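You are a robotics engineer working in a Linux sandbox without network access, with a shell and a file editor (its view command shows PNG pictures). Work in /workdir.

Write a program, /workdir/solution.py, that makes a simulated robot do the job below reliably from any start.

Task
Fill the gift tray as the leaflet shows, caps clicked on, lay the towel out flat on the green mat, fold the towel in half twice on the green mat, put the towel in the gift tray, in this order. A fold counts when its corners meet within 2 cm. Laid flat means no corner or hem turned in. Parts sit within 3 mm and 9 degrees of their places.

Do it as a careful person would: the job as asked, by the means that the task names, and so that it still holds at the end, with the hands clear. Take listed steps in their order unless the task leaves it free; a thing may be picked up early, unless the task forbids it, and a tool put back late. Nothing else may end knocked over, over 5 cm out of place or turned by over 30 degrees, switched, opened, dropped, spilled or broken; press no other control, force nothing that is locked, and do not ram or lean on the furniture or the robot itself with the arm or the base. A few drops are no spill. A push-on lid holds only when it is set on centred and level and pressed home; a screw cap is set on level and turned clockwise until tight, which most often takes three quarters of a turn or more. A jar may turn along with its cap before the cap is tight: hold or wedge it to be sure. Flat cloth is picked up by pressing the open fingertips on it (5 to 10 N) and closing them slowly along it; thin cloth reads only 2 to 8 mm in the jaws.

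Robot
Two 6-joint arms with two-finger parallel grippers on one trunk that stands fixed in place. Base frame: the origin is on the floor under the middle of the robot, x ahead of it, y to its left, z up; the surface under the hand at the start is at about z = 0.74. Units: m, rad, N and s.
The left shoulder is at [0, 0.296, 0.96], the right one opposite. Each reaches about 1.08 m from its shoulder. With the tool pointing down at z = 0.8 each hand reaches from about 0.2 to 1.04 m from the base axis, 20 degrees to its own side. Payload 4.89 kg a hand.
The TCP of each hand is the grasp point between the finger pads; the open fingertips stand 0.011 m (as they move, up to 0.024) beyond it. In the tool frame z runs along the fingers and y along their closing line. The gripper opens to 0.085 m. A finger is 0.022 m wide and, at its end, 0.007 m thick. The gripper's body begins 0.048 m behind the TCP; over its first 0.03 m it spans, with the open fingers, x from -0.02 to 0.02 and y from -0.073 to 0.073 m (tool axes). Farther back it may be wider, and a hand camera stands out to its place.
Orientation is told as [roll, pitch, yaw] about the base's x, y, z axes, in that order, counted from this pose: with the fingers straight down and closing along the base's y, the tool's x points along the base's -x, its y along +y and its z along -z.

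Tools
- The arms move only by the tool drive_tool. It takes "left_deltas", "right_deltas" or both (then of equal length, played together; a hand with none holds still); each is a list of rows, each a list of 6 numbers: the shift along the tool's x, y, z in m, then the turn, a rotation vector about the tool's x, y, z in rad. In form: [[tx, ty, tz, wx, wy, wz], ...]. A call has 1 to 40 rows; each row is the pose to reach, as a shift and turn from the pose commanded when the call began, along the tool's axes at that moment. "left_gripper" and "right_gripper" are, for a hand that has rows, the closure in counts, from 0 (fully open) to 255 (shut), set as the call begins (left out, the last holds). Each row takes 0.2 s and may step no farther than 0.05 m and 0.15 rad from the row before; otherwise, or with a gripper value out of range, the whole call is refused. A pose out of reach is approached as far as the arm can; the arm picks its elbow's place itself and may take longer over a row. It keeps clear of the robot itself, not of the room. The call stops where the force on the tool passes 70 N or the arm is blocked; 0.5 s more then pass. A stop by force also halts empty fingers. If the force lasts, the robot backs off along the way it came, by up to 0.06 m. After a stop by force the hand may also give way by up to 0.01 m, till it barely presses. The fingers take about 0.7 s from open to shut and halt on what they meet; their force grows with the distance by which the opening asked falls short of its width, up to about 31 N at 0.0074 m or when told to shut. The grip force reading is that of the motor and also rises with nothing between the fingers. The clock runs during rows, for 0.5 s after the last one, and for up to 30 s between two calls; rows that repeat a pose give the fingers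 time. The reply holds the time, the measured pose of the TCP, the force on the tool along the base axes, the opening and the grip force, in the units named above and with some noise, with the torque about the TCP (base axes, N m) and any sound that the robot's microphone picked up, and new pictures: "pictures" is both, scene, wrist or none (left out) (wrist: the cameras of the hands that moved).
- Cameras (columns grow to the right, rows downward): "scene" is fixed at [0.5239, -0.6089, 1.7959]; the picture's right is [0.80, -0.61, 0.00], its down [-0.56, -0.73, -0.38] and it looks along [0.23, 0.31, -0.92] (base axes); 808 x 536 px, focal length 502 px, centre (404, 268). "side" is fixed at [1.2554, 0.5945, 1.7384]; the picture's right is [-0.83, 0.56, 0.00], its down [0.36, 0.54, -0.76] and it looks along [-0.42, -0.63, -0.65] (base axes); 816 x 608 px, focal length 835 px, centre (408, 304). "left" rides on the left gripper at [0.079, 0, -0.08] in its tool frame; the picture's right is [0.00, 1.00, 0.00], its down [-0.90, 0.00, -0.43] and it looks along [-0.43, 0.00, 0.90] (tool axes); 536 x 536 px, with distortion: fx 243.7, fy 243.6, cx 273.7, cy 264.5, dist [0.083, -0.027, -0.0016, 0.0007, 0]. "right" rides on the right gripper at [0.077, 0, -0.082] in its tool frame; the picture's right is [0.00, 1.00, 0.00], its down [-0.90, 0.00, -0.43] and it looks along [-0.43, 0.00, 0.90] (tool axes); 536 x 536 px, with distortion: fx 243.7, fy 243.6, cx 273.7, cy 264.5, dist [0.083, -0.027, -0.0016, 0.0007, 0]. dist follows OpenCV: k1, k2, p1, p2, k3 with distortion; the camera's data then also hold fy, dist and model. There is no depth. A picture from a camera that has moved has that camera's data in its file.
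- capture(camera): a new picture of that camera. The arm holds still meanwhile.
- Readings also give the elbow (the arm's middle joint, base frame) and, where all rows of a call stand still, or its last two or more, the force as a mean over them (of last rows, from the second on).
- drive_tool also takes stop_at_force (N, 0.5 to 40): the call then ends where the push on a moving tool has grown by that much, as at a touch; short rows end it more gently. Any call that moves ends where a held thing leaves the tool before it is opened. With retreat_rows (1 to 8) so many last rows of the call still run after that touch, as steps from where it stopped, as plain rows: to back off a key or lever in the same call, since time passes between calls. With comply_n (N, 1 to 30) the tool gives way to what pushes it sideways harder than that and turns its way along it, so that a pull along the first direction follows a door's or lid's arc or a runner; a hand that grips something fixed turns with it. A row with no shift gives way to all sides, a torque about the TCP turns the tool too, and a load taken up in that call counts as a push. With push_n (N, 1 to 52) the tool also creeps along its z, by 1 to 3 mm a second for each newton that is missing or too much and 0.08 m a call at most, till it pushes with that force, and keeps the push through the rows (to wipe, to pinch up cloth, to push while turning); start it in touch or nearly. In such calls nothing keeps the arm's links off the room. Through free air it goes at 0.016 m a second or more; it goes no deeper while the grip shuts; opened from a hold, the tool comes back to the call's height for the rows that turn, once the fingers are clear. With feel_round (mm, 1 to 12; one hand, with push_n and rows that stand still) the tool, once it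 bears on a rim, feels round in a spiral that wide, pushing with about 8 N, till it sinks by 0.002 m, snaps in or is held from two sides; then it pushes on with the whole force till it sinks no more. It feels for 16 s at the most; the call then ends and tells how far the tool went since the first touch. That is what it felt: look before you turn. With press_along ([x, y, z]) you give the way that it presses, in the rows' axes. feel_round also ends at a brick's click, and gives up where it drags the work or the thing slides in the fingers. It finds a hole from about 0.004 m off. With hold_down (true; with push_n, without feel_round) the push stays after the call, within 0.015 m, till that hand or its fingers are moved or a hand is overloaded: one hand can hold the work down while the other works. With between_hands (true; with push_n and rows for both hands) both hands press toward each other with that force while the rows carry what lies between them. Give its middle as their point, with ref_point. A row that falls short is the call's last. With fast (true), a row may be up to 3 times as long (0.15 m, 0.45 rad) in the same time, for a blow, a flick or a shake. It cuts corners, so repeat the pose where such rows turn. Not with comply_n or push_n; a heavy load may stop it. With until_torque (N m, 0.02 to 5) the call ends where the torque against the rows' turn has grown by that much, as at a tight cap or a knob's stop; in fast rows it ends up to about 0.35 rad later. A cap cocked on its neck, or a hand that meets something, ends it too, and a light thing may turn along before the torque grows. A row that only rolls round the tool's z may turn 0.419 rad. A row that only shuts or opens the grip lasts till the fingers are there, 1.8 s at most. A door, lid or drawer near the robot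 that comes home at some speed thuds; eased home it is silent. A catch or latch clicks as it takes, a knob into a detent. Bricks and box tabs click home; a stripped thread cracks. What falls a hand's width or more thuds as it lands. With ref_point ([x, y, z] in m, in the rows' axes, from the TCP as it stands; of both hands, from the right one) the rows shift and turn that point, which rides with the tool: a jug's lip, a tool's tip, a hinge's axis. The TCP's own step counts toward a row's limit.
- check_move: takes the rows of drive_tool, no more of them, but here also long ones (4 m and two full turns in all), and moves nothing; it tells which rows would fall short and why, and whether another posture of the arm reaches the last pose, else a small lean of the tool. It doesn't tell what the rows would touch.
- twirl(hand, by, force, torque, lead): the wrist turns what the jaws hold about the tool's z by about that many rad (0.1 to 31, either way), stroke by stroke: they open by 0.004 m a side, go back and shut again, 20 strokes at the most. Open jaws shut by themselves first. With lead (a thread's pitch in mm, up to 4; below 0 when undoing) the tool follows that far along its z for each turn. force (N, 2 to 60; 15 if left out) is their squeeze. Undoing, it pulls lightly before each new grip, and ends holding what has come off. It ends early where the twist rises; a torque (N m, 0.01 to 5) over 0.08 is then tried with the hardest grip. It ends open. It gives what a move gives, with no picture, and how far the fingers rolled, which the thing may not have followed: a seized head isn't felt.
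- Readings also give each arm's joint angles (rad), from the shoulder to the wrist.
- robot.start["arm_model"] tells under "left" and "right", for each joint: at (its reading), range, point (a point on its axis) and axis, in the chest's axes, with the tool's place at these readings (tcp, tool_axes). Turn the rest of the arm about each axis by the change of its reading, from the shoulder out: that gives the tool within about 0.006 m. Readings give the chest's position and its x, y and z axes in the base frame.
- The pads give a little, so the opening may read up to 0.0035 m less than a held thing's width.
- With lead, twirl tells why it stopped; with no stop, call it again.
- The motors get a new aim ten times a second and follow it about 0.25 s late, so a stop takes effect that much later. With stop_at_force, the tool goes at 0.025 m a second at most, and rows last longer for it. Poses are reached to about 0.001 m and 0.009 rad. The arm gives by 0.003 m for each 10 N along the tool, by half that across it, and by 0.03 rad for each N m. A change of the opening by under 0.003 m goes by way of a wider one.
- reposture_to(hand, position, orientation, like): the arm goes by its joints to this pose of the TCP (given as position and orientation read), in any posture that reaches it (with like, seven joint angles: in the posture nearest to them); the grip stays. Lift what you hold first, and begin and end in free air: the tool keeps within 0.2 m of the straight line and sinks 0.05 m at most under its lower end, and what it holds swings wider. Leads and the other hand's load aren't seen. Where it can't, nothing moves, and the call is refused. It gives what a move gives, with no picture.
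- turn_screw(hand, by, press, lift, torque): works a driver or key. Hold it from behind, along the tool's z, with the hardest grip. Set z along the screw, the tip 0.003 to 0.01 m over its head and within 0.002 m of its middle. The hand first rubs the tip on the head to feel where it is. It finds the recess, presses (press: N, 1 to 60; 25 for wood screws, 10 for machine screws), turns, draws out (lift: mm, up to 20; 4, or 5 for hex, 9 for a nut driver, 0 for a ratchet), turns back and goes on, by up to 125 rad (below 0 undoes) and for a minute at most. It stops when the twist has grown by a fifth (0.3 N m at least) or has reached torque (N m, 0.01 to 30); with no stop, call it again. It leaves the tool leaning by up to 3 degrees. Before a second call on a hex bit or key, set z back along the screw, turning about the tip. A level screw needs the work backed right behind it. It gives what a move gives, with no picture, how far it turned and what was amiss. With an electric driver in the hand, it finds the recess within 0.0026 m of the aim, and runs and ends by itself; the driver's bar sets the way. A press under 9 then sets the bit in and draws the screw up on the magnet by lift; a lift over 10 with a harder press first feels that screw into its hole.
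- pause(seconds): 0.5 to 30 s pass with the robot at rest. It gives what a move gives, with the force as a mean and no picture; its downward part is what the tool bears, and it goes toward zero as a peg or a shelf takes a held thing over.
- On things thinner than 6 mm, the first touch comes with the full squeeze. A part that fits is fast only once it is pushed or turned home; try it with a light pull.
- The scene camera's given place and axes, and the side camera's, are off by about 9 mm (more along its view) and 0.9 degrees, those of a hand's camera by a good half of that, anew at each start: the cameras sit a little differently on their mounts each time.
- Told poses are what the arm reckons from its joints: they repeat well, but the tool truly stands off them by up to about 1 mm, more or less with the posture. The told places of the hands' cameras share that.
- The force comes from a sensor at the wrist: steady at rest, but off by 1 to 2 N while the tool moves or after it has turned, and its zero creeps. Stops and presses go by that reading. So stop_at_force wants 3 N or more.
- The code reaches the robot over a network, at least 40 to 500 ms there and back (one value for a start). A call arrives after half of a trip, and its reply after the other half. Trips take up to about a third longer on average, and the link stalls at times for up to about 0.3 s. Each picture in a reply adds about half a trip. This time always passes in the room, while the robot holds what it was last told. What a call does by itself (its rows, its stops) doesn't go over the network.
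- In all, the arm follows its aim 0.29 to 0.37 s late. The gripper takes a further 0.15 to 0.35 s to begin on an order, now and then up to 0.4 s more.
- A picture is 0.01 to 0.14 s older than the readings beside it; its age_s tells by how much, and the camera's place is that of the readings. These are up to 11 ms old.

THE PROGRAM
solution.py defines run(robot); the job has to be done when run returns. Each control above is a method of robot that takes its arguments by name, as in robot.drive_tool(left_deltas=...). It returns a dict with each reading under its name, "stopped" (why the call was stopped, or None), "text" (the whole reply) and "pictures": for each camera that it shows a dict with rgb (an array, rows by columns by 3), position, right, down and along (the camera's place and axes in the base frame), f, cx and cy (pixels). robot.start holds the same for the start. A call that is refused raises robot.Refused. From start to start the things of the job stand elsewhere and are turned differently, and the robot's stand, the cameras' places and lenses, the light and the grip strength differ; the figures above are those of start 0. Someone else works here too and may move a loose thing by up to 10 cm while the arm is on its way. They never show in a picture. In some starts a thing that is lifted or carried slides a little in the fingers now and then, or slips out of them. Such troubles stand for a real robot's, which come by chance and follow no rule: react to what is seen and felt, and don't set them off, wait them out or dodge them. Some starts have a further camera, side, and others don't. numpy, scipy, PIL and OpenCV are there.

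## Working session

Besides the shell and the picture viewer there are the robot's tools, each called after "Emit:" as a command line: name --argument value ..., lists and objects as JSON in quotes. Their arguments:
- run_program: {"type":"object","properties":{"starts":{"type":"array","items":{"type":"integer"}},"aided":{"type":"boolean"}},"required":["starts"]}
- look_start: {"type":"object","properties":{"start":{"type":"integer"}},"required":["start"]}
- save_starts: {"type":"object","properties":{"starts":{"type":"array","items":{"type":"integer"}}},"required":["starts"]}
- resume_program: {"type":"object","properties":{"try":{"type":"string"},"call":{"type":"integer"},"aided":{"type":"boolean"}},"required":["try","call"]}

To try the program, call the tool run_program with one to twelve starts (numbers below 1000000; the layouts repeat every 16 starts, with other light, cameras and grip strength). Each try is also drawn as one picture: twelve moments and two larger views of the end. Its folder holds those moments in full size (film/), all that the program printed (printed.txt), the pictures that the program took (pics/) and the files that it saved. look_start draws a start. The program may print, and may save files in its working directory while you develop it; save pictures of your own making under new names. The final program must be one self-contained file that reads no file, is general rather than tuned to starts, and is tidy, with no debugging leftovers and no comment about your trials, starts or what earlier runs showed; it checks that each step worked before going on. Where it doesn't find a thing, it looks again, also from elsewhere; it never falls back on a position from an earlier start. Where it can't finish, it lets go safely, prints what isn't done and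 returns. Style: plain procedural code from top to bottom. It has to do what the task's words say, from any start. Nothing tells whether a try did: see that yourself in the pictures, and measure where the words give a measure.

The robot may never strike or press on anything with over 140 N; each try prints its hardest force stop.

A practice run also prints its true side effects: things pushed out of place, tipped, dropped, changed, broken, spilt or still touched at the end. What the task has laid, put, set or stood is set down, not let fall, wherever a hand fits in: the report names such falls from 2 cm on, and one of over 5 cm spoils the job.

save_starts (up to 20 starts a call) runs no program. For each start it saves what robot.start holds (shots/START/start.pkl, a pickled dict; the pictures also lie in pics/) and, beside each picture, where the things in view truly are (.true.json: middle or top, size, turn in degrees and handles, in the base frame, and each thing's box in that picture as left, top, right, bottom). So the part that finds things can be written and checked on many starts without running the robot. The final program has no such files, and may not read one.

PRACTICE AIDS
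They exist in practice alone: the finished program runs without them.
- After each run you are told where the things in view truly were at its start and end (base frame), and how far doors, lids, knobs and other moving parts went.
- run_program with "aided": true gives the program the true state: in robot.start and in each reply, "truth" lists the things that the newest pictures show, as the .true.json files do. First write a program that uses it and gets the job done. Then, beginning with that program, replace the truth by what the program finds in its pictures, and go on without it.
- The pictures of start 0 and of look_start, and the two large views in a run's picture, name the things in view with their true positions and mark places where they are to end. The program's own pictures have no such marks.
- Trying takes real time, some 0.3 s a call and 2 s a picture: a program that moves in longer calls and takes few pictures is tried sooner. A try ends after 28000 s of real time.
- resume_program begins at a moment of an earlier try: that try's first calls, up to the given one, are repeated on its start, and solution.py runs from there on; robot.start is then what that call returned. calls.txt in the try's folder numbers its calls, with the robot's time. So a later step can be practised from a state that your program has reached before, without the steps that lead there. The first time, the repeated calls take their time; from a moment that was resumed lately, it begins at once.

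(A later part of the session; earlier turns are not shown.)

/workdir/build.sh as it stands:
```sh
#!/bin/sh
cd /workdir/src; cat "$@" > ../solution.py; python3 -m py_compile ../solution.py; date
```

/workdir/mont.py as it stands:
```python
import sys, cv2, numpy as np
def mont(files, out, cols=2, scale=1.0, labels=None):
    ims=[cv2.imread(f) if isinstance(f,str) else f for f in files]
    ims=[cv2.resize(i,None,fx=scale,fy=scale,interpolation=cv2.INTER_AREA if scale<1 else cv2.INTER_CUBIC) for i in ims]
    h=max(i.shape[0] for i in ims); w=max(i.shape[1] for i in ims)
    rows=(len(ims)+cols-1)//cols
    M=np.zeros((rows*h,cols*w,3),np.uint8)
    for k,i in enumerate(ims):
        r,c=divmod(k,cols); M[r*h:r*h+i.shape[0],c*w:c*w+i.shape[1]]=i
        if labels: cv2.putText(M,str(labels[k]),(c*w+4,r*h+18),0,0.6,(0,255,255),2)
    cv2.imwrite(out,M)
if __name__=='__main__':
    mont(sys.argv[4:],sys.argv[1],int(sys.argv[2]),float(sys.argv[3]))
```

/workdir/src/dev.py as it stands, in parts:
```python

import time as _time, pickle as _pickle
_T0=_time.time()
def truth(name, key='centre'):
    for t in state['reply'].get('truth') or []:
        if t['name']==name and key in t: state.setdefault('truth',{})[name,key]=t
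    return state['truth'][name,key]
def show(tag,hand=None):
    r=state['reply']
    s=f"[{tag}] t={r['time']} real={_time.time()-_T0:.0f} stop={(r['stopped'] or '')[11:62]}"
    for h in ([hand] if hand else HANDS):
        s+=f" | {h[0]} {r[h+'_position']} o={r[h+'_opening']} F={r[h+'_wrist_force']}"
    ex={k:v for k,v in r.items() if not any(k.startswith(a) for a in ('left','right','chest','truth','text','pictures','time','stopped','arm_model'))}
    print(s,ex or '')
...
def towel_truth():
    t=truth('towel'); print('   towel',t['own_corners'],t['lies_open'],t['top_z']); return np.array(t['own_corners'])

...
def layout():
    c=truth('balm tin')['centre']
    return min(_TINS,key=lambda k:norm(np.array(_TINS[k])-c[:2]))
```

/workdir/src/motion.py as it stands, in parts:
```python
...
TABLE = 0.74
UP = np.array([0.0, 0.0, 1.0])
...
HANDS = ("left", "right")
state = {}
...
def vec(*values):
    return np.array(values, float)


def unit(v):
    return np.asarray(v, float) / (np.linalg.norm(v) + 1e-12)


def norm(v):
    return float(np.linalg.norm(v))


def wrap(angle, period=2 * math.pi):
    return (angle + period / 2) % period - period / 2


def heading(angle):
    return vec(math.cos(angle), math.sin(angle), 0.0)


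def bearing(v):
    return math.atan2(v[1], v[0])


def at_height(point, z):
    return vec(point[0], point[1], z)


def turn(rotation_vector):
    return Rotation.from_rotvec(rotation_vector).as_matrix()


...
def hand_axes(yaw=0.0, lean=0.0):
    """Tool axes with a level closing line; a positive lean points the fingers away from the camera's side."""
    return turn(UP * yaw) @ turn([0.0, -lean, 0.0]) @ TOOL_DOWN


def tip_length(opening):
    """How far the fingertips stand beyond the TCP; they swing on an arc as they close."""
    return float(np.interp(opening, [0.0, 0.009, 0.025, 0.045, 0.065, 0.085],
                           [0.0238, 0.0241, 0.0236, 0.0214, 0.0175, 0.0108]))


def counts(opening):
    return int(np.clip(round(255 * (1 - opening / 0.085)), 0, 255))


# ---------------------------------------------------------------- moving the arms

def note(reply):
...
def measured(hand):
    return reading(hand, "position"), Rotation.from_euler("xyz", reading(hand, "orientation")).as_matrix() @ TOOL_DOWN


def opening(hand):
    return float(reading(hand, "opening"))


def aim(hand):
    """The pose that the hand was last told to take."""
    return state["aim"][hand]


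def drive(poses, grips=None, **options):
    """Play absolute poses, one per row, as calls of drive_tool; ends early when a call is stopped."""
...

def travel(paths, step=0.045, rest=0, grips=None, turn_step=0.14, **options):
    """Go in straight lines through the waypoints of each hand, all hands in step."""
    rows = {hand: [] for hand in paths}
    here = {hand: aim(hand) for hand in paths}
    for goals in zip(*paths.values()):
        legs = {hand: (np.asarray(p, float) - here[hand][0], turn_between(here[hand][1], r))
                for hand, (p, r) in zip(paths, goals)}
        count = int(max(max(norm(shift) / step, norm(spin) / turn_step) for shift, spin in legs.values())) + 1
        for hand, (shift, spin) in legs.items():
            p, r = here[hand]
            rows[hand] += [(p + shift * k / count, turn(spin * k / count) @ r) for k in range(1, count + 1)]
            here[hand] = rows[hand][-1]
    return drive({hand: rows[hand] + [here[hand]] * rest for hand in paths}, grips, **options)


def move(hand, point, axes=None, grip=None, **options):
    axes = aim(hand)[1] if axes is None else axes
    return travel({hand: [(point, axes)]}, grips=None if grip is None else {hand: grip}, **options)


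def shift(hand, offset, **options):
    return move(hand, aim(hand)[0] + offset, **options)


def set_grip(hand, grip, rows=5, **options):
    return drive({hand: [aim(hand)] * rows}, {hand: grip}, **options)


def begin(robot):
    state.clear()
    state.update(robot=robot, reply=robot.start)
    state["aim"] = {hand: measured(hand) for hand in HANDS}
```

Emit:
run_program --starts '[0,1,2,3]' --aided true

```text
start 0: the program ran to its end; ended at 28 s after 14 calls; force stops 0; side effects: none; picture: runs/005_start0/film.png
truly, at the start (base frame, m): cork insert middle [0.847, -0.646, 0.767], turned 107.0 degrees; mist bottle middle [0.756, -0.546, 0.791], turned 159.0 degrees; balm tin middle [0.651, -0.702, 0.756], turned 46.0 degrees; gift case middle [1.01, -0.596, 0.749], turned -92.0 degrees; gift card middle [0.654, -0.639, 0.777], turned -176.0 degrees; mist cap middle [0.584, -0.561, 0.751], turned -78.0 degrees; balm lid middle [0.684, -0.562, 0.757], turned 59.0 degrees; towel middle [0.761, -0.026, 0.76], its own corners [[0.688, -0.082, 0.77], [0.635, -0.018, 0.743], [0.684, -0.01, 0.757], [0.85, -0.112, 0.75]], 28% lying open; green mat top [0.775, -0.04, 0.74], turned 90.0 degrees; gift tray top [0.753, -0.395, 0.746], turned -90.0 degrees; gift tray middle [0.785, -0.395, 0.752], turned -90.0 degrees; gift board middle [0.799, -0.595, 0.75], turned -176.0 degrees
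truly, at the end (base frame, m): cork insert middle [0.847, -0.646, 0.767], turned 107.0 degrees; mist bottle middle [0.756, -0.546, 0.791], turned 159.0 degrees; balm tin middle [0.651, -0.702, 0.756], turned 46.0 degrees; gift case middle [1.01, -0.596, 0.749], turned -92.0 degrees; gift card middle [0.654, -0.639, 0.777], turned -176.0 degrees; mist cap middle [0.584, -0.561, 0.751], turned -78.0 degrees; balm lid middle [0.684, -0.562, 0.757], turned 59.0 degrees; towel middle [0.76, -0.027, 0.76], its own corners [[0.687, -0.084, 0.771], [0.631, -0.02, 0.743], [0.683, -0.01, 0.756], [0.85, -0.112, 0.75]], 28% lying open; green mat top [0.775, -0.04, 0.74], turned 90.0 degrees; gift tray top [0.753, -0.395, 0.746], turned -90.0 degrees; gift tray middle [0.785, -0.395, 0.752], turned -90.0 degrees; gift board middle [0.799, -0.595, 0.75], turned -176.0 degrees
   towel [[0.688, -0.082, 0.77], [0.635, -0.018, 0.743], [0.684, -0.01, 0.757], [0.85, -0.112, 0.75]] 0.28 0.799
[above] t=2.4 real=4 stop= | l [0.655, -0.0193, 0.7995] o=0.04 F=[-1.0, -0.2, -0.5] 
[touch] t=5.7 real=14 stop=row 6 (left hand): the force on the tool changed by | l [0.6558, -0.0197, 0.7657] o=0.0403 F=[0.9, -0.1, 2.0] 
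[press] t=7.1 real=20 stop= | l [0.6556, -0.0195, 0.7653] o=0.0403 F=[1.3, -0.6, 6.4] 
[closing] t=8.7 real=26 stop= | l [0.6559, -0.0199, 0.7658] o=0.0336 F=[1.3, -1.2, 6.6] 
[closing] t=10.2 real=32 stop= | l [0.6557, -0.0197, 0.7661] o=0.0291 F=[0.4, -1.1, 6.9] 
[closing] t=11.8 real=37 stop= | l [0.6557, -0.0198, 0.7666] o=0.0249 F=[-0.4, 0.1, 6.8] 
[closing] t=13.5 real=43 stop= | l [0.6556, -0.0197, 0.7669] o=0.0193 F=[1.4, -1.7, 6.3] 
[closing] t=15.2 real=49 stop= | l [0.6554, -0.0196, 0.767] o=0.0148 F=[0.9, -1.6, 5.9] 
[closing] t=17.0 real=55 stop= | l [0.656, -0.02, 0.7669] o=0.0101 F=[-0.9, -0.5, 7.1] 
[closing] t=18.8 real=64 stop= | l [0.6558, -0.0196, 0.7669] o=0.0053 F=[0.1, -0.7, 7.3] 
[closing] t=24.9 real=92 stop= | l [0.6557, -0.0196, 0.7669] o=0.0053 F=[0.7, -0.9, 7.8] 
[closed] t=26.4 real=99 stop= | l [0.6557, -0.0196, 0.7669] o=0.0053 F=[0.9, -1.2, 7.7] 
[up] t=28.2 real=104 stop=row 5 (left hand): the held thing left the tool; th | l [0.6551, -0.0191, 0.7841] o=0.0 F=[0.5, 0.3, -0.7] 
   towel [[0.687, -0.084, 0.771], [0.631, -0.02, 0.743], [0.683, -0.01, 0.756], [0.85, -0.112, 0.75]] 0.28 0.798

start 1: the program ran to its end; ended at 24 s after 10 calls; force stops 0; side effects: face towel is still touched; picture: runs/005_start1/film.png
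truly, at the start (base frame, m): cork insert middle [0.854, -0.766, 0.764], turned 122.0 degrees; mist bottle middle [0.686, -0.744, 0.78], turned -60.0 degrees; balm tin middle [0.899, -0.581, 0.767], turned 97.0 degrees; gift case middle [0.995, -0.568, 0.749], turned -15.0 degrees; gift card middle [0.637, -0.685, 0.777], turned -180.0 degrees; mist cap middle [0.591, -0.591, 0.751], turned -101.0 degrees; balm lid middle [0.83, -0.616, 0.757], turned -142.0 degrees; towel middle [0.741, -0.078, 0.76], its own corners [[0.652, -0.103, 0.772], [0.629, -0.022, 0.743], [0.679, -0.021, 0.751], [0.788, -0.197, 0.755]], 28% lying open; green mat top [0.775, -0.09, 0.74], turned 90.0 degrees; gift tray top [0.753, -0.445, 0.746], turned -90.0 degrees
truly, at the end (base frame, m): cork insert middle [0.854, -0.766, 0.764], turned 122.0 degrees; mist bottle middle [0.686, -0.744, 0.78], turned -60.0 degrees; balm tin middle [0.899, -0.581, 0.767], turned 97.0 degrees; gift case middle [0.995, -0.568, 0.749], turned -15.0 degrees; gift card middle [0.637, -0.685, 0.777], turned -180.0 degrees; mist cap middle [0.591, -0.591, 0.751], turned -101.0 degrees; balm lid middle [0.83, -0.616, 0.757], turned -142.0 degrees; towel middle [0.713, -0.027, 1.003], its own corners [[0.702, -0.01, 0.978], [0.656, -0.015, 1.169], [0.652, -0.011, 0.863], [0.75, -0.042, 0.772]], 15% lying open; green mat top [0.775, -0.09, 0.74], turned 90.0 degrees; gift tray top [0.753, -0.445, 0.746], turned -90.0 degrees; gift tray middle [0.785, -0.445, 0.752], turned -90.0 degrees; gift leaflet middle [1.07, -0.32, 0.873], turned -90.0 degrees; gift board middle [0.785, -0.65, 0.75], turned -180.0 degrees
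   towel [[0.652, -0.103, 0.772], [0.629, -0.022, 0.743], [0.679, -0.021, 0.751], [0.788, -0.197, 0.755]] 0.28 0.797
[above] t=2.6 real=4 stop= | l [0.6557, -0.0354, 0.8001] o=0.0603 F=[0.1, 0.1, -0.7] 
[touch] t=6.0 real=15 stop=row 7 (left hand): the force on the tool changed by | l [0.6569, -0.0361, 0.7611] o=0.0603 F=[1.1, 0.5, 1.9] 
[press] t=7.5 real=22 stop= | l [0.6568, -0.0361, 0.7604] o=0.0608 F=[-0.2, -0.1, 5.7] 
[closing] t=10.8 real=36 stop= | l [0.6562, -0.036, 0.7651] o=0.0068 F=[0.5, -1.2, 5.4] 
[closed] t=12.3 real=41 stop= | l [0.6562, -0.036, 0.7651] o=0.0068 F=[0.5, -1.0, 5.4] 
[up] t=14.5 real=49 stop= | l [0.6557, -0.0364, 0.8122] o=0.0068 F=[0.7, 0.3, -0.9] 
   towel [[0.647, -0.106, 0.774], [0.63, -0.018, 0.791], [0.676, -0.018, 0.785], [0.787, -0.198, 0.755]] 0.28 0.815
[up] t=19.1 real=70 stop= | l [0.6797, -0.0205, 1.1973] o=0.0065 F=[0.9, 0.7, 0.5] 
   towel [[0.702, -0.009, 0.978], [0.656, -0.014, 1.169], [0.653, -0.008, 0.862], [0.741, -0.047, 0.771]] 0.16 1.205
[up] t=23.7 real=92 stop= | l [0.68, -0.02, 1.1972] o=0.0065 F=[1.7, 0.8, 0.5] | r [0.6798, -0.2996, 0.9996] o=0.0853 F=[3.0, -2.8, -0.9] 
   towel [[0.702, -0.01, 0.978], [0.657, -0.014, 1.169], [0.65, -0.007, 0.863], [0.75, -0.042, 0.771]] 0.15 1.205

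start 2: the program ran to its end; ended at 38 s after 19 calls; force stops 0; side effects: face towel is still touched; picture: runs/005_start2/film.png
truly, at the start (base frame, m): cork insert middle [0.85, -0.686, 0.767], turned -180.0 degrees; mist bottle middle [0.678, -0.644, 0.791], turned -76.0 degrees; balm tin middle [0.79, -0.623, 0.767], turned 26.0 degrees; gift case middle [0.97, -0.621, 0.755], turned 176.0 degrees; gift card middle [0.637, -0.685, 0.777], turned -180.0 degrees; mist cap middle [0.613, -0.74, 0.751], turned 151.0 degrees; balm lid middle [0.728, -0.783, 0.746], turned 163.0 degrees; towel middle [0.742, -0.054, 0.761], its own corners [[0.653, -0.069, 0.771], [0.639, 0.015, 0.743], [0.703, 0.036, 0.782], [0.768, -0.171, 0.752]], 26% lying open; green mat top [0.775, -0.09, 0.74], turned 90.0 degrees; gift tray top [0.753, -0.445, 0.746], turned -90.0 degrees; gift board middle [0.785, -0.65, 0.75], turned -180.0 degrees
truly, at the end (base frame, m): cork insert middle [0.85, -0.686, 0.767], turned -180.0 degrees; mist bottle middle [0.678, -0.644, 0.791], turned -76.0 degrees; balm tin middle [0.79, -0.623, 0.767], turned 26.0 degrees; gift case middle [0.97, -0.621, 0.755], turned 176.0 degrees; gift card middle [0.637, -0.685, 0.777], turned -180.0 degrees; mist cap middle [0.613, -0.74, 0.751], turned 151.0 degrees; balm lid middle [0.728, -0.783, 0.746], turned 163.0 degrees; towel middle [0.716, -0.022, 0.964], its own corners [[0.71, -0.007, 0.965], [0.671, -0.018, 1.15], [0.646, -0.053, 0.817], [0.793, -0.024, 0.743]], 15% lying open; green mat top [0.775, -0.09, 0.74], turned 90.0 degrees; gift tray top [0.753, -0.445, 0.746], turned -90.0 degrees; gift tray middle [0.785, -0.445, 0.752], turned -90.0 degrees; gift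 leaflet middle [1.087, -0.347, 0.873], turned -88.0 degrees; gift board middle [0.785, -0.65, 0.75], turned -180.0 degrees
   towel [[0.653, -0.069, 0.771], [0.639, 0.015, 0.743], [0.703, 0.036, 0.782], [0.768, -0.171, 0.752]] 0.26 0.8
[above] t=2.6 real=4 stop= | l [0.6642, -0.0016, 0.8] o=0.0604 F=[0.0, 0.5, 0.2] 
[touch] t=5.4 real=13 stop=row 7 (left hand): the force on the tool changed by | l [0.6646, -0.002, 0.7622] o=0.0604 F=[0.0, 0.5, 2.5] 
[press] t=6.7 real=18 stop= | l [0.6647, -0.0023, 0.7618] o=0.0608 F=[-1.3, 0.8, 5.6] 
[closing] t=8.2 real=24 stop= | l [0.6647, -0.0022, 0.763] o=0.0544 F=[1.0, -0.8, 7.2] 
[closing] t=9.7 real=29 stop= | l [0.6646, -0.0023, 0.7641] o=0.0472 F=[-1.2, 0.1, 6.9] 
[closing] t=11.3 real=35 stop= | l [0.6644, -0.0022, 0.7649] o=0.0412 F=[0.3, -0.7, 6.8] 
[closing] t=12.8 real=40 stop= | l [0.6643, -0.0024, 0.7655] o=0.0356 F=[0.9, -1.5, 8.1] 
[closing] t=14.3 real=45 stop= | l [0.6641, -0.0027, 0.7664] o=0.0284 F=[-0.9, 0.5, 7.4] 
[closing] t=16.1 real=51 stop= | l [0.6643, -0.0029, 0.7668] o=0.0228 F=[0.5, -0.6, 7.2] 
[closing] t=17.4 real=56 stop= | l [0.6641, -0.0022, 0.7667] o=0.0168 F=[0.1, -0.7, 7.4] 
[closing] t=18.9 real=64 stop= | l [0.6645, -0.0026, 0.7667] o=0.0116 F=[0.2, -0.3, 8.5] 
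[closing] t=20.4 real=71 stop= | l [0.6641, -0.0023, 0.7666] o=0.0068 F=[0.5, -0.3, 6.6] 
[closing] t=26.4 real=96 stop= | l [0.6641, -0.0024, 0.7666] o=0.0068 F=[-0.5, -0.1, 7.1] 
[closed] t=27.7 real=102 stop= | l [0.6641, -0.0024, 0.7666] o=0.0068 F=[-0.2, 0.2, 7.1] 
[up] t=29.6 real=109 stop= | l [0.6641, -0.0021, 0.8139] o=0.0064 F=[0.7, -0.1, -0.1] 
   towel [[0.651, -0.071, 0.773], [0.637, 0.017, 0.788], [0.704, 0.04, 0.784], [0.768, -0.171, 0.752]] 0.25 0.802
[up] t=34.0 real=130 stop= | l [0.6814, -0.0215, 1.1975] o=0.004 F=[0.5, 0.7, -0.2] 
   towel [[0.711, -0.016, 0.965], [0.67, -0.018, 1.15], [0.632, -0.064, 0.82], [0.793, -0.024, 0.743]] 0.14 1.19
[up] t=37.9 real=148 stop= | l [0.6815, -0.0213, 1.1975] o=0.004 F=[-0.1, 0.3, -0.4] | r [0.6797, -0.2994, 0.9994] o=0.0852 F=[1.8, -1.4, -0.2] 
   towel [[0.711, -0.006, 0.965], [0.671, -0.018, 1.15], [0.648, -0.053, 0.817], [0.793, -0.024, 0.743]] 0.15 1.19

start 3: the program ran to its end; ended at 32 s after 12 calls; force stops 0; side effects: face towel is still touched; picture: runs/005_start3/film.png
truly, at the start (base frame, m): cork insert middle [0.807, -0.712, 0.767], turned -178.0 degrees; mist bottle middle [0.599, -0.689, 0.78], turned -178.0 degrees; balm tin middle [0.794, -0.605, 0.767], turned -1.0 degrees; gift case middle [0.953, -0.647, 0.76], turned 152.0 degrees; gift card middle [0.637, -0.685, 0.777], turned -180.0 degrees; mist cap middle [0.631, -0.764, 0.751], turned 67.0 degrees; balm lid middle [0.771, -0.827, 0.746], turned -163.0 degrees; towel middle [0.765, -0.078, 0.76], its own corners [[0.669, -0.087, 0.769], [0.657, -0.01, 0.743], [0.71, -0.02, 0.754], [0.807, -0.193, 0.744]], 28% lying open; gift tray top [0.753, -0.445, 0.746], turned -90.0 degrees
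truly, at the end (base frame, m): cork insert middle [0.807, -0.712, 0.767], turned -178.0 degrees; mist bottle middle [0.599, -0.689, 0.78], turned -178.0 degrees; balm tin middle [0.794, -0.605, 0.767], turned -1.0 degrees; gift case middle [0.953, -0.647, 0.76], turned 152.0 degrees; gift card middle [0.637, -0.685, 0.777], turned -180.0 degrees; mist cap middle [0.631, -0.764, 0.751], turned 67.0 degrees; balm lid middle [0.771, -0.827, 0.746], turned -163.0 degrees; towel middle [0.707, -0.019, 0.944], its own corners [[0.638, -0.026, 0.947], [0.666, -0.028, 1.163], [0.6, -0.043, 0.812], [0.79, 0.027, 0.743]], 19% lying open; green mat top [0.775, -0.09, 0.74], turned 90.0 degrees; gift tray top [0.753, -0.445, 0.746], turned -90.0 degrees; gift tray middle [0.785, -0.445, 0.752], turned -90.0 degrees; gift board middle [0.785, -0.65, 0.75], turned -180.0 degrees; gift leaflet middle [1.089, -0.376, 0.873], turned -92.0 degrees
   towel [[0.669, -0.087, 0.769], [0.657, -0.01, 0.743], [0.71, -0.02, 0.754], [0.807, -0.193, 0.744]] 0.28 0.798
[above] t=2.6 real=4 stop= | l [0.6787, -0.0232, 0.8001] o=0.0505 F=[0.6, 1.1, -0.2] 
[touch] t=5.8 real=14 stop=row 6 (left hand): the force on the tool changed by | l [0.6789, -0.0233, 0.7647] o=0.0505 F=[0.1, -0.3, 2.5] 
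[press] t=7.3 real=20 stop= | l [0.6789, -0.0238, 0.7638] o=0.0509 F=[-1.9, 1.0, 11.0] 
[closing] t=9.7 real=29 stop= | l [0.6798, -0.0241, 0.7663] o=0.0319 F=[2.4, 0.7, 9.3] 
[closing] t=12.0 real=39 stop= | l [0.6795, -0.024, 0.7669] o=0.0144 F=[0.1, -1.2, 11.3] 
[closing] t=18.1 real=66 stop= | l [0.6795, -0.0235, 0.767] o=0.0068 F=[0.2, 0.8, 9.8] 
[closed] t=19.6 real=75 stop= | l [0.6795, -0.0235, 0.767] o=0.0068 F=[0.0, 0.9, 10.0] 
[up] t=21.8 real=86 stop= | l [0.6787, -0.0233, 0.812] o=0.0065 F=[0.5, -0.1, -0.8] 
   towel [[0.667, -0.088, 0.77], [0.656, -0.009, 0.79], [0.707, -0.011, 0.764], [0.804, -0.195, 0.743]] 0.28 0.8
[up] t=26.5 real=104 stop= | l [0.6821, -0.0226, 1.1949] o=0.0065 F=[-1.2, -1.4, -0.3] 
   towel [[0.629, -0.023, 0.949], [0.666, -0.028, 1.163], [0.583, -0.03, 0.816], [0.776, 0.031, 0.743]] 0.18 1.178
[up] t=31.4 real=124 stop= | l [0.6826, -0.0225, 1.1951] o=0.0065 F=[-0.9, -0.6, -0.1] | r [0.6798, -0.2994, 0.9996] o=0.0851 F=[-1.5, 1.2, -0.6] 
   towel [[0.637, -0.026, 0.948], [0.666, -0.028, 1.163], [0.599, -0.043, 0.813], [0.791, 0.028, 0.743]] 0.19 1.179
```

```bash
cd /workdir; ls runs
```

```text
002_start0
004_start0
005_start0
005_start1
005_start2
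005_start3
```

```bash
cd /workdir; python3 -c "
from mont import *
import glob
f=[]
for s in (1,2,3):
    d=f'runs/005_start{s}/pics/'
    f+=[sorted(glob.glob(d+'*_left.png'))[-2],sorted(glob.glob(d+'*_right.png'))[-1],cv2.imread(sorted(glob.glob(d+'*_side.png'))[-1])[:536,200:736]]
mont(f,'v/a.png',3,0.85)
"
```

```text
(no output)
```

View /workdir/v/a.png

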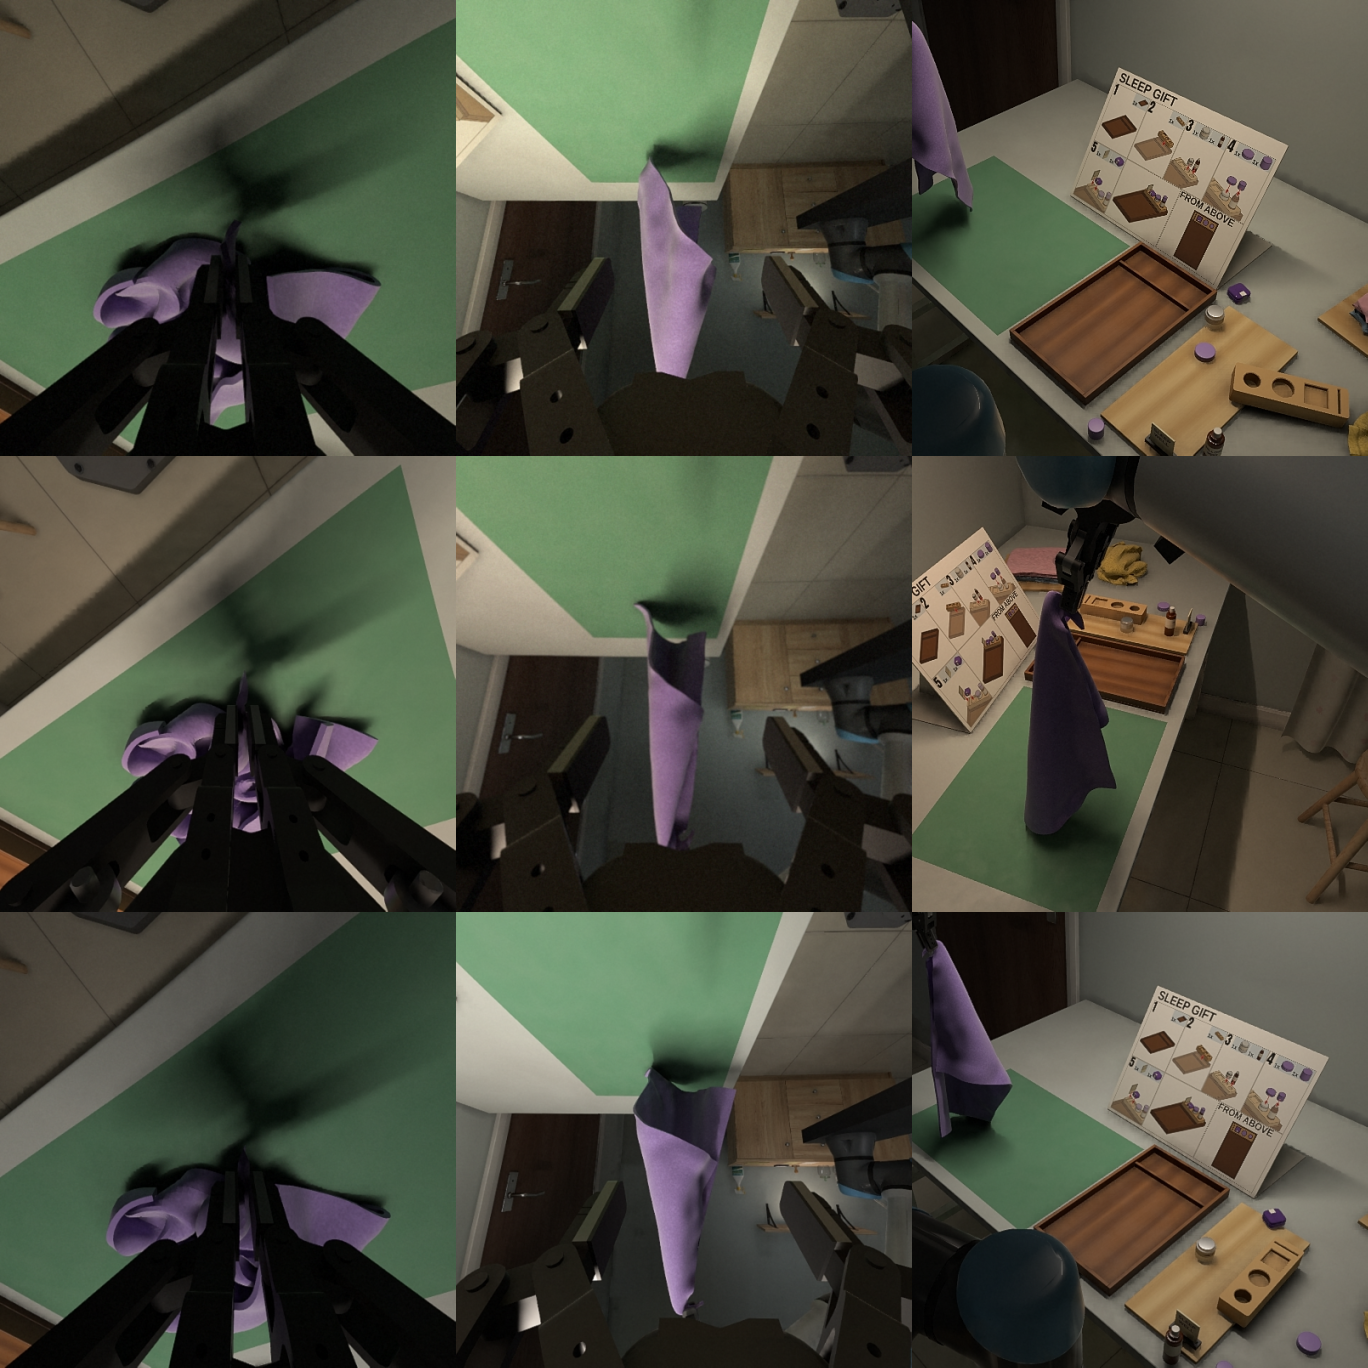

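```bash
cd /workdir; python3 - <<'E'
s=open('src/motion.py').read()
s=s.replace('''# ---------------------------------------------------------------- moving the arms
''','''# ---------------------------------------------------------------- what the arms can reach

def arm_posture(hand, point, axes):
    """Heading of the arm, spare length of the arm, angle of the last joint and place of the first wrist joint."""
    side = 1.0 if hand == "left" else -1.0
    shoulder = vec(0.06, 0.42 * side, 0.96)
    wrist = point - 0.242 * axes[:, 2] - shoulder
    direction = bearing(wrist) + side * math.asin(min(1.0, 0.134 / norm(wrist[:2])))
    across = heading(direction + math.pi / 2)
    link = unit(np.cross(axes[:, 2], across))
    first_wrist = wrist - 0.1 * link
    first_wrist -= across * (first_wrist @ across)
    roll = math.atan2(link @ axes[:, 1], -link @ axes[:, 0])
    return direction, 0.817 - norm(first_wrist), roll, first_wrist + shoulder


def in_reach(hand, point, axes, spare=0.008):
    _, length, roll, first_wrist = arm_posture(hand, point, axes)
    return length > spare and abs(roll) < 2.98 and first_wrist[2] > TABLE + 0.11


def tilt_and_yaw(hand, point, axes):
    """Split tool axes into a tilt off the plumb line and a yaw that the last joint can take."""
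    swing = np.cross(-UP, axes[:, 2])
    tilt = unit(swing) * math.atan2(norm(swing), -axes[2, 2])
    direction = arm_posture(hand, point, axes)[0]
    return tilt, direction + wrap(bearing(-(turn(-tilt) @ axes)[:, 0]) - direction)


# ---------------------------------------------------------------- moving the arms
''')
a=s.index('def travel('); b=s.index('def move(')
s=s[:a]+'''def travel(paths, step=0.045, turn_step=0.13, rest=0, grips=None, **options):
    """Go in straight lines through the waypoints of each hand, all hands in step."""
    def coordinates(hand, point, axes):
        point = np.asarray(point, float)
        tilt, yaw = tilt_and_yaw(hand, point, axes)
        return np.r_[point, tilt, yaw]

    def pose(c):
        return c[:3], turn(c[3:6]) @ hand_axes(c[6])

    rows = {hand: [] for hand in paths}
    here = {hand: coordinates(hand, *aim(hand)) for hand in paths}
    for goals in zip(*paths.values()):
        legs = {hand: coordinates(hand, *goal) - here[hand] for hand, goal in zip(paths, goals)}
        count = int(max(max(norm(leg[:3]) / step, norm(leg[3:]) / turn_step) for leg in legs.values())) + 1
        for hand, leg in legs.items():
            rows[hand] += [pose(here[hand] + leg * k / count) for k in range(1, count + 1)]
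            here[hand] = here[hand] + leg
    return drive({hand: rows[hand] + rows[hand][-1:] * rest for hand in paths}, grips, **options)


'''+s[b:]
open('src/motion.py','w').write(s)
s=open('src/dev.py').read()
s=s.replace("import time as _time, pickle as _pickle","""import time as _time, pickle as _pickle, builtins as _b
def print(*a):
    with open('log.txt','a') as f: _b.print(*a,file=f)
_N=[0]
def keep(tag,obj):
    _N[0]+=1
    with open(f'k{_N[0]:03d}_{tag}.pkl','wb') as f: _pickle.dump(obj,f)""")
open('src/dev.py','w').write(s)
E
cat > src/camera.py <<'E'


# ---------------------------------------------------------------- cameras

def make_view(picture, hand=None):
    """A picture with its camera; a hand camera is corrected by the measured error of its mount."""
    axes = np.column_stack([picture["right"], picture["down"], picture["along"]]).astype(float)
    u, _, vt = np.linalg.svd(axes)
    view = {"rgb": np.asarray(picture["rgb"]), "hand": hand,
            "told": (np.array(picture["position"], float), u @ vt),
            "focal": vec(picture["f"], picture.get("fy", picture["f"])), "centre": vec(picture["cx"], picture["cy"]),
            "dist": np.array(picture.get("dist", np.zeros(5)), float)}
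    if hand:
        view["tool"], view["opening"] = measured(hand), opening(hand)
    return mounted(view, state.get("mount", {}).get(hand, np.zeros(6)))


def mounted(view, error):
    place, axes = view["told"]
    return dict(view, place=place + axes @ error[:3], axes=axes @ turn(error[3:6]))


def project(view, points):
    local = (np.asarray(points, float) - view["place"]) @ view["axes"]
    depth = np.maximum(local[..., 2], 1e-3)
    x, y = np.clip(local[..., 0] / depth, -1.6, 1.6), np.clip(local[..., 1] / depth, -1.6, 1.6)
    k1, k2, p1, p2, k3 = view["dist"]
    r2 = x * x + y * y
    capped = np.minimum(r2, 2.6)
    radial = 1 + capped * (k1 + capped * (k2 + capped * k3))
    bent = np.stack([x * radial + 2 * p1 * x * y + p2 * (r2 + 2 * x * x),
                     y * radial + p1 * (r2 + 2 * y * y) + 2 * p2 * x * y], axis=-1)
    return bent * view["focal"] + view["centre"]


def rays(view, pixels):
    matrix = np.array([[view["focal"][0], 0, view["centre"][0]], [0, view["focal"][1], view["centre"][1]], [0, 0, 1]])
    flat = cv2.undistortPointsIter(np.asarray(pixels, float).reshape(-1, 1, 2), matrix, view["dist"], None, None,
                                   (cv2.TERM_CRITERIA_COUNT, 20, 0)).reshape(-1, 2)
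    directions = np.column_stack([flat, np.ones(len(flat))]) @ view["axes"].T
    return directions / np.linalg.norm(directions, axis=1, keepdims=True)


def on_plane(view, pixels, z):
    directions = rays(view, pixels)
    return view["place"] + directions * ((z - view["place"][2]) / directions[:, 2])[:, None]


def sample(image, pixels):
    """Bilinear lookup of a two-dimensional array of pixel places."""
    pixels = pixels.astype(np.float32)
    return cv2.remap(image, pixels[..., 0], pixels[..., 1], cv2.INTER_LINEAR, borderMode=cv2.BORDER_CONSTANT)


def plan_grid(middle, half_x, half_y, z, cell):
    """Points of a level grid; rows run along x and columns along y."""
    x, y = np.meshgrid(np.arange(-half_x, half_x, cell), np.arange(-half_y, half_y, cell), indexing="ij")
    return np.stack([x + middle[0], y + middle[1], np.full_like(x, z)], axis=-1)


def look(camera):
    reply = state["robot"].capture(camera=camera)
    return make_view(reply["pictures"][camera], camera if camera in HANDS else None)


def look_from(hand, point, axes, **options):
    reply = move(hand, point, axes, rest=2, pictures="wrist", **options)
    return make_view(reply["pictures"][hand], hand)
E
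cat > src/e1.py <<'E'

def best_axes(h,p,ridge):
    best=None
    for yaw in (ridge,ridge+math.pi):
        for lean in np.arange(-0.6,0.41,0.1):
            R=hand_axes(yaw,lean)
            if in_reach(h,at_height(p,0.765),R) and in_reach(h,at_height(p,0.82),R):
                cost=abs(lean)+0.1*abs(arm_posture(h,p,R)[2])
                if best is None or cost<best[0]: best=(cost,R)
    return None if best is None else best[1]
def tcp(tip,R,w): return np.asarray(tip)-R[:,2]*tip_length(w)
def pinch(h,p,R,w=0.06,F=7):
    move(h,tcp(at_height(p,0.80),R,w),R,grip=counts(w))
    move(h,tcp(at_height(p,0.757),R,w),step=0.02)
    move(h,tcp(at_height(p,0.735),R,w),stop_at_force=5,step=0.004); show('touch',h)
    set_grip(h,255,rows=4,push_n=F); show('closed',h)
    shift(h,UP*0.03,step=0.01); show('up',h)
    return opening(h)>0.002
PARK={'left':vec(0.5,0.3,1.1),'right':vec(0.5,-0.5,1.1)}
def top(tag):
    m=truth('green mat','top')['top']
    move('right',PARK['right'],hand_axes())
    v=look_from('left',[m[0]-0.04,m[1]+0.03,1.07],hand_axes(0,0.1),grip=0)
    keep(tag,(v,truth('towel'),m)); towel_truth()
def run(robot):
    begin(robot)
    L=layout()
    c=towel_truth()
    m=vec(*truth('green mat','top')['top'])
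    h='left'
    d=unit(at_height(truth('towel')['centre']-c[1],0))
    p=c[1]+0.03*d
    if not pinch(h,p,best_axes(h,p,bearing(d))): return
    # direction of travel (corner leads)
    a=[math.pi/2,math.pi/2+0.6,math.pi/2,math.pi/2+0.6][L%4]
    t=heading(a)
    lean=[0,0,0.6,0.6][L%4]
    start=m-0.17*t+vec(-0.05,0,0)
    R=hand_axes(a-math.pi,0)
    move(h,at_height(m+vec(-0.1,0,0),1.21),hand_axes(a-math.pi,0.35),step=0.04,rest=3,pictures='scene'); show('hang',h); towel_truth()
    if L>=4:
        for k in range(2):
            drive({h:[(aim(h)[0]+UP*z,aim(h)[1]) for z in (-0.05,0,-0.05,0,-0.05,0,0,0)]},fast=True)
        towel_truth()
    travel({h:[(at_height(m-0.05*t+vec(-0.05,0,0),1.15),hand_axes(a-math.pi,0.4)),(at_height(m+0.2*t+vec(-0.03,0,0),0.80),hand_axes(a-math.pi,lean*0.6)),(at_height(m+0.22*t+vec(-0.03,0,0),0.775),hand_axes(a-math.pi,lean*0.6))]},step=0.025); show('laid',h)
    set_grip(h,counts(0.05)); shift(h,UP*0.08)
    top('laid')
    c=towel_truth()
E
./build.sh motion.py camera.py dev.py e1.py; cat > tops.py <<'E'
import sys,glob,pickle
sys.path.insert(0,'/workdir')
exec(open('/workdir/src/motion.py').read()+open('/workdir/src/camera.py').read())
from mont import mont
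def top_img(f,cell=0.0015):
    v,t,m=pickle.load(open(f,'rb'))[:3]
    g=plan_grid(m,0.22,0.30,0.745,cell)
    im=sample(v['rgb'],project(v,g))[...,::-1].copy()
    im=np.clip(im*(150/np.percentile(im,90)),0,255).astype(np.uint8)
    if t:
      for k,c in enumerate(t['own_corners']):
        q=on_plane(v,project(v,[c]),0.745)[0]
        px=(int((q[1]-g[0,0,1])/cell),int((q[0]-g[0,0,0])/cell))
        cv2.circle(im,px,4,[(0,0,255),(0,255,255),(255,0,0),(255,255,255)][k],1)
    return im[::-1,::-1].copy(),(t['lies_open'] if t else '')
if __name__=='__main__':
    fs=sorted(glob.glob(sys.argv[1]),key=lambda f:(int(f.split('_start')[1].split('/')[0].split('_')[0]),f))
    r=[top_img(f) for f in fs]
    mont([x[0] for x in r],'/workdir/v/a.png',int(sys.argv[2]),float(sys.argv[3]) if len(sys.argv)>3 else 1,[f.split('_start')[1][:-4]+f' {x[1]}' for f,x in zip(fs,r)])
E
```

```text
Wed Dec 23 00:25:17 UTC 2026
```

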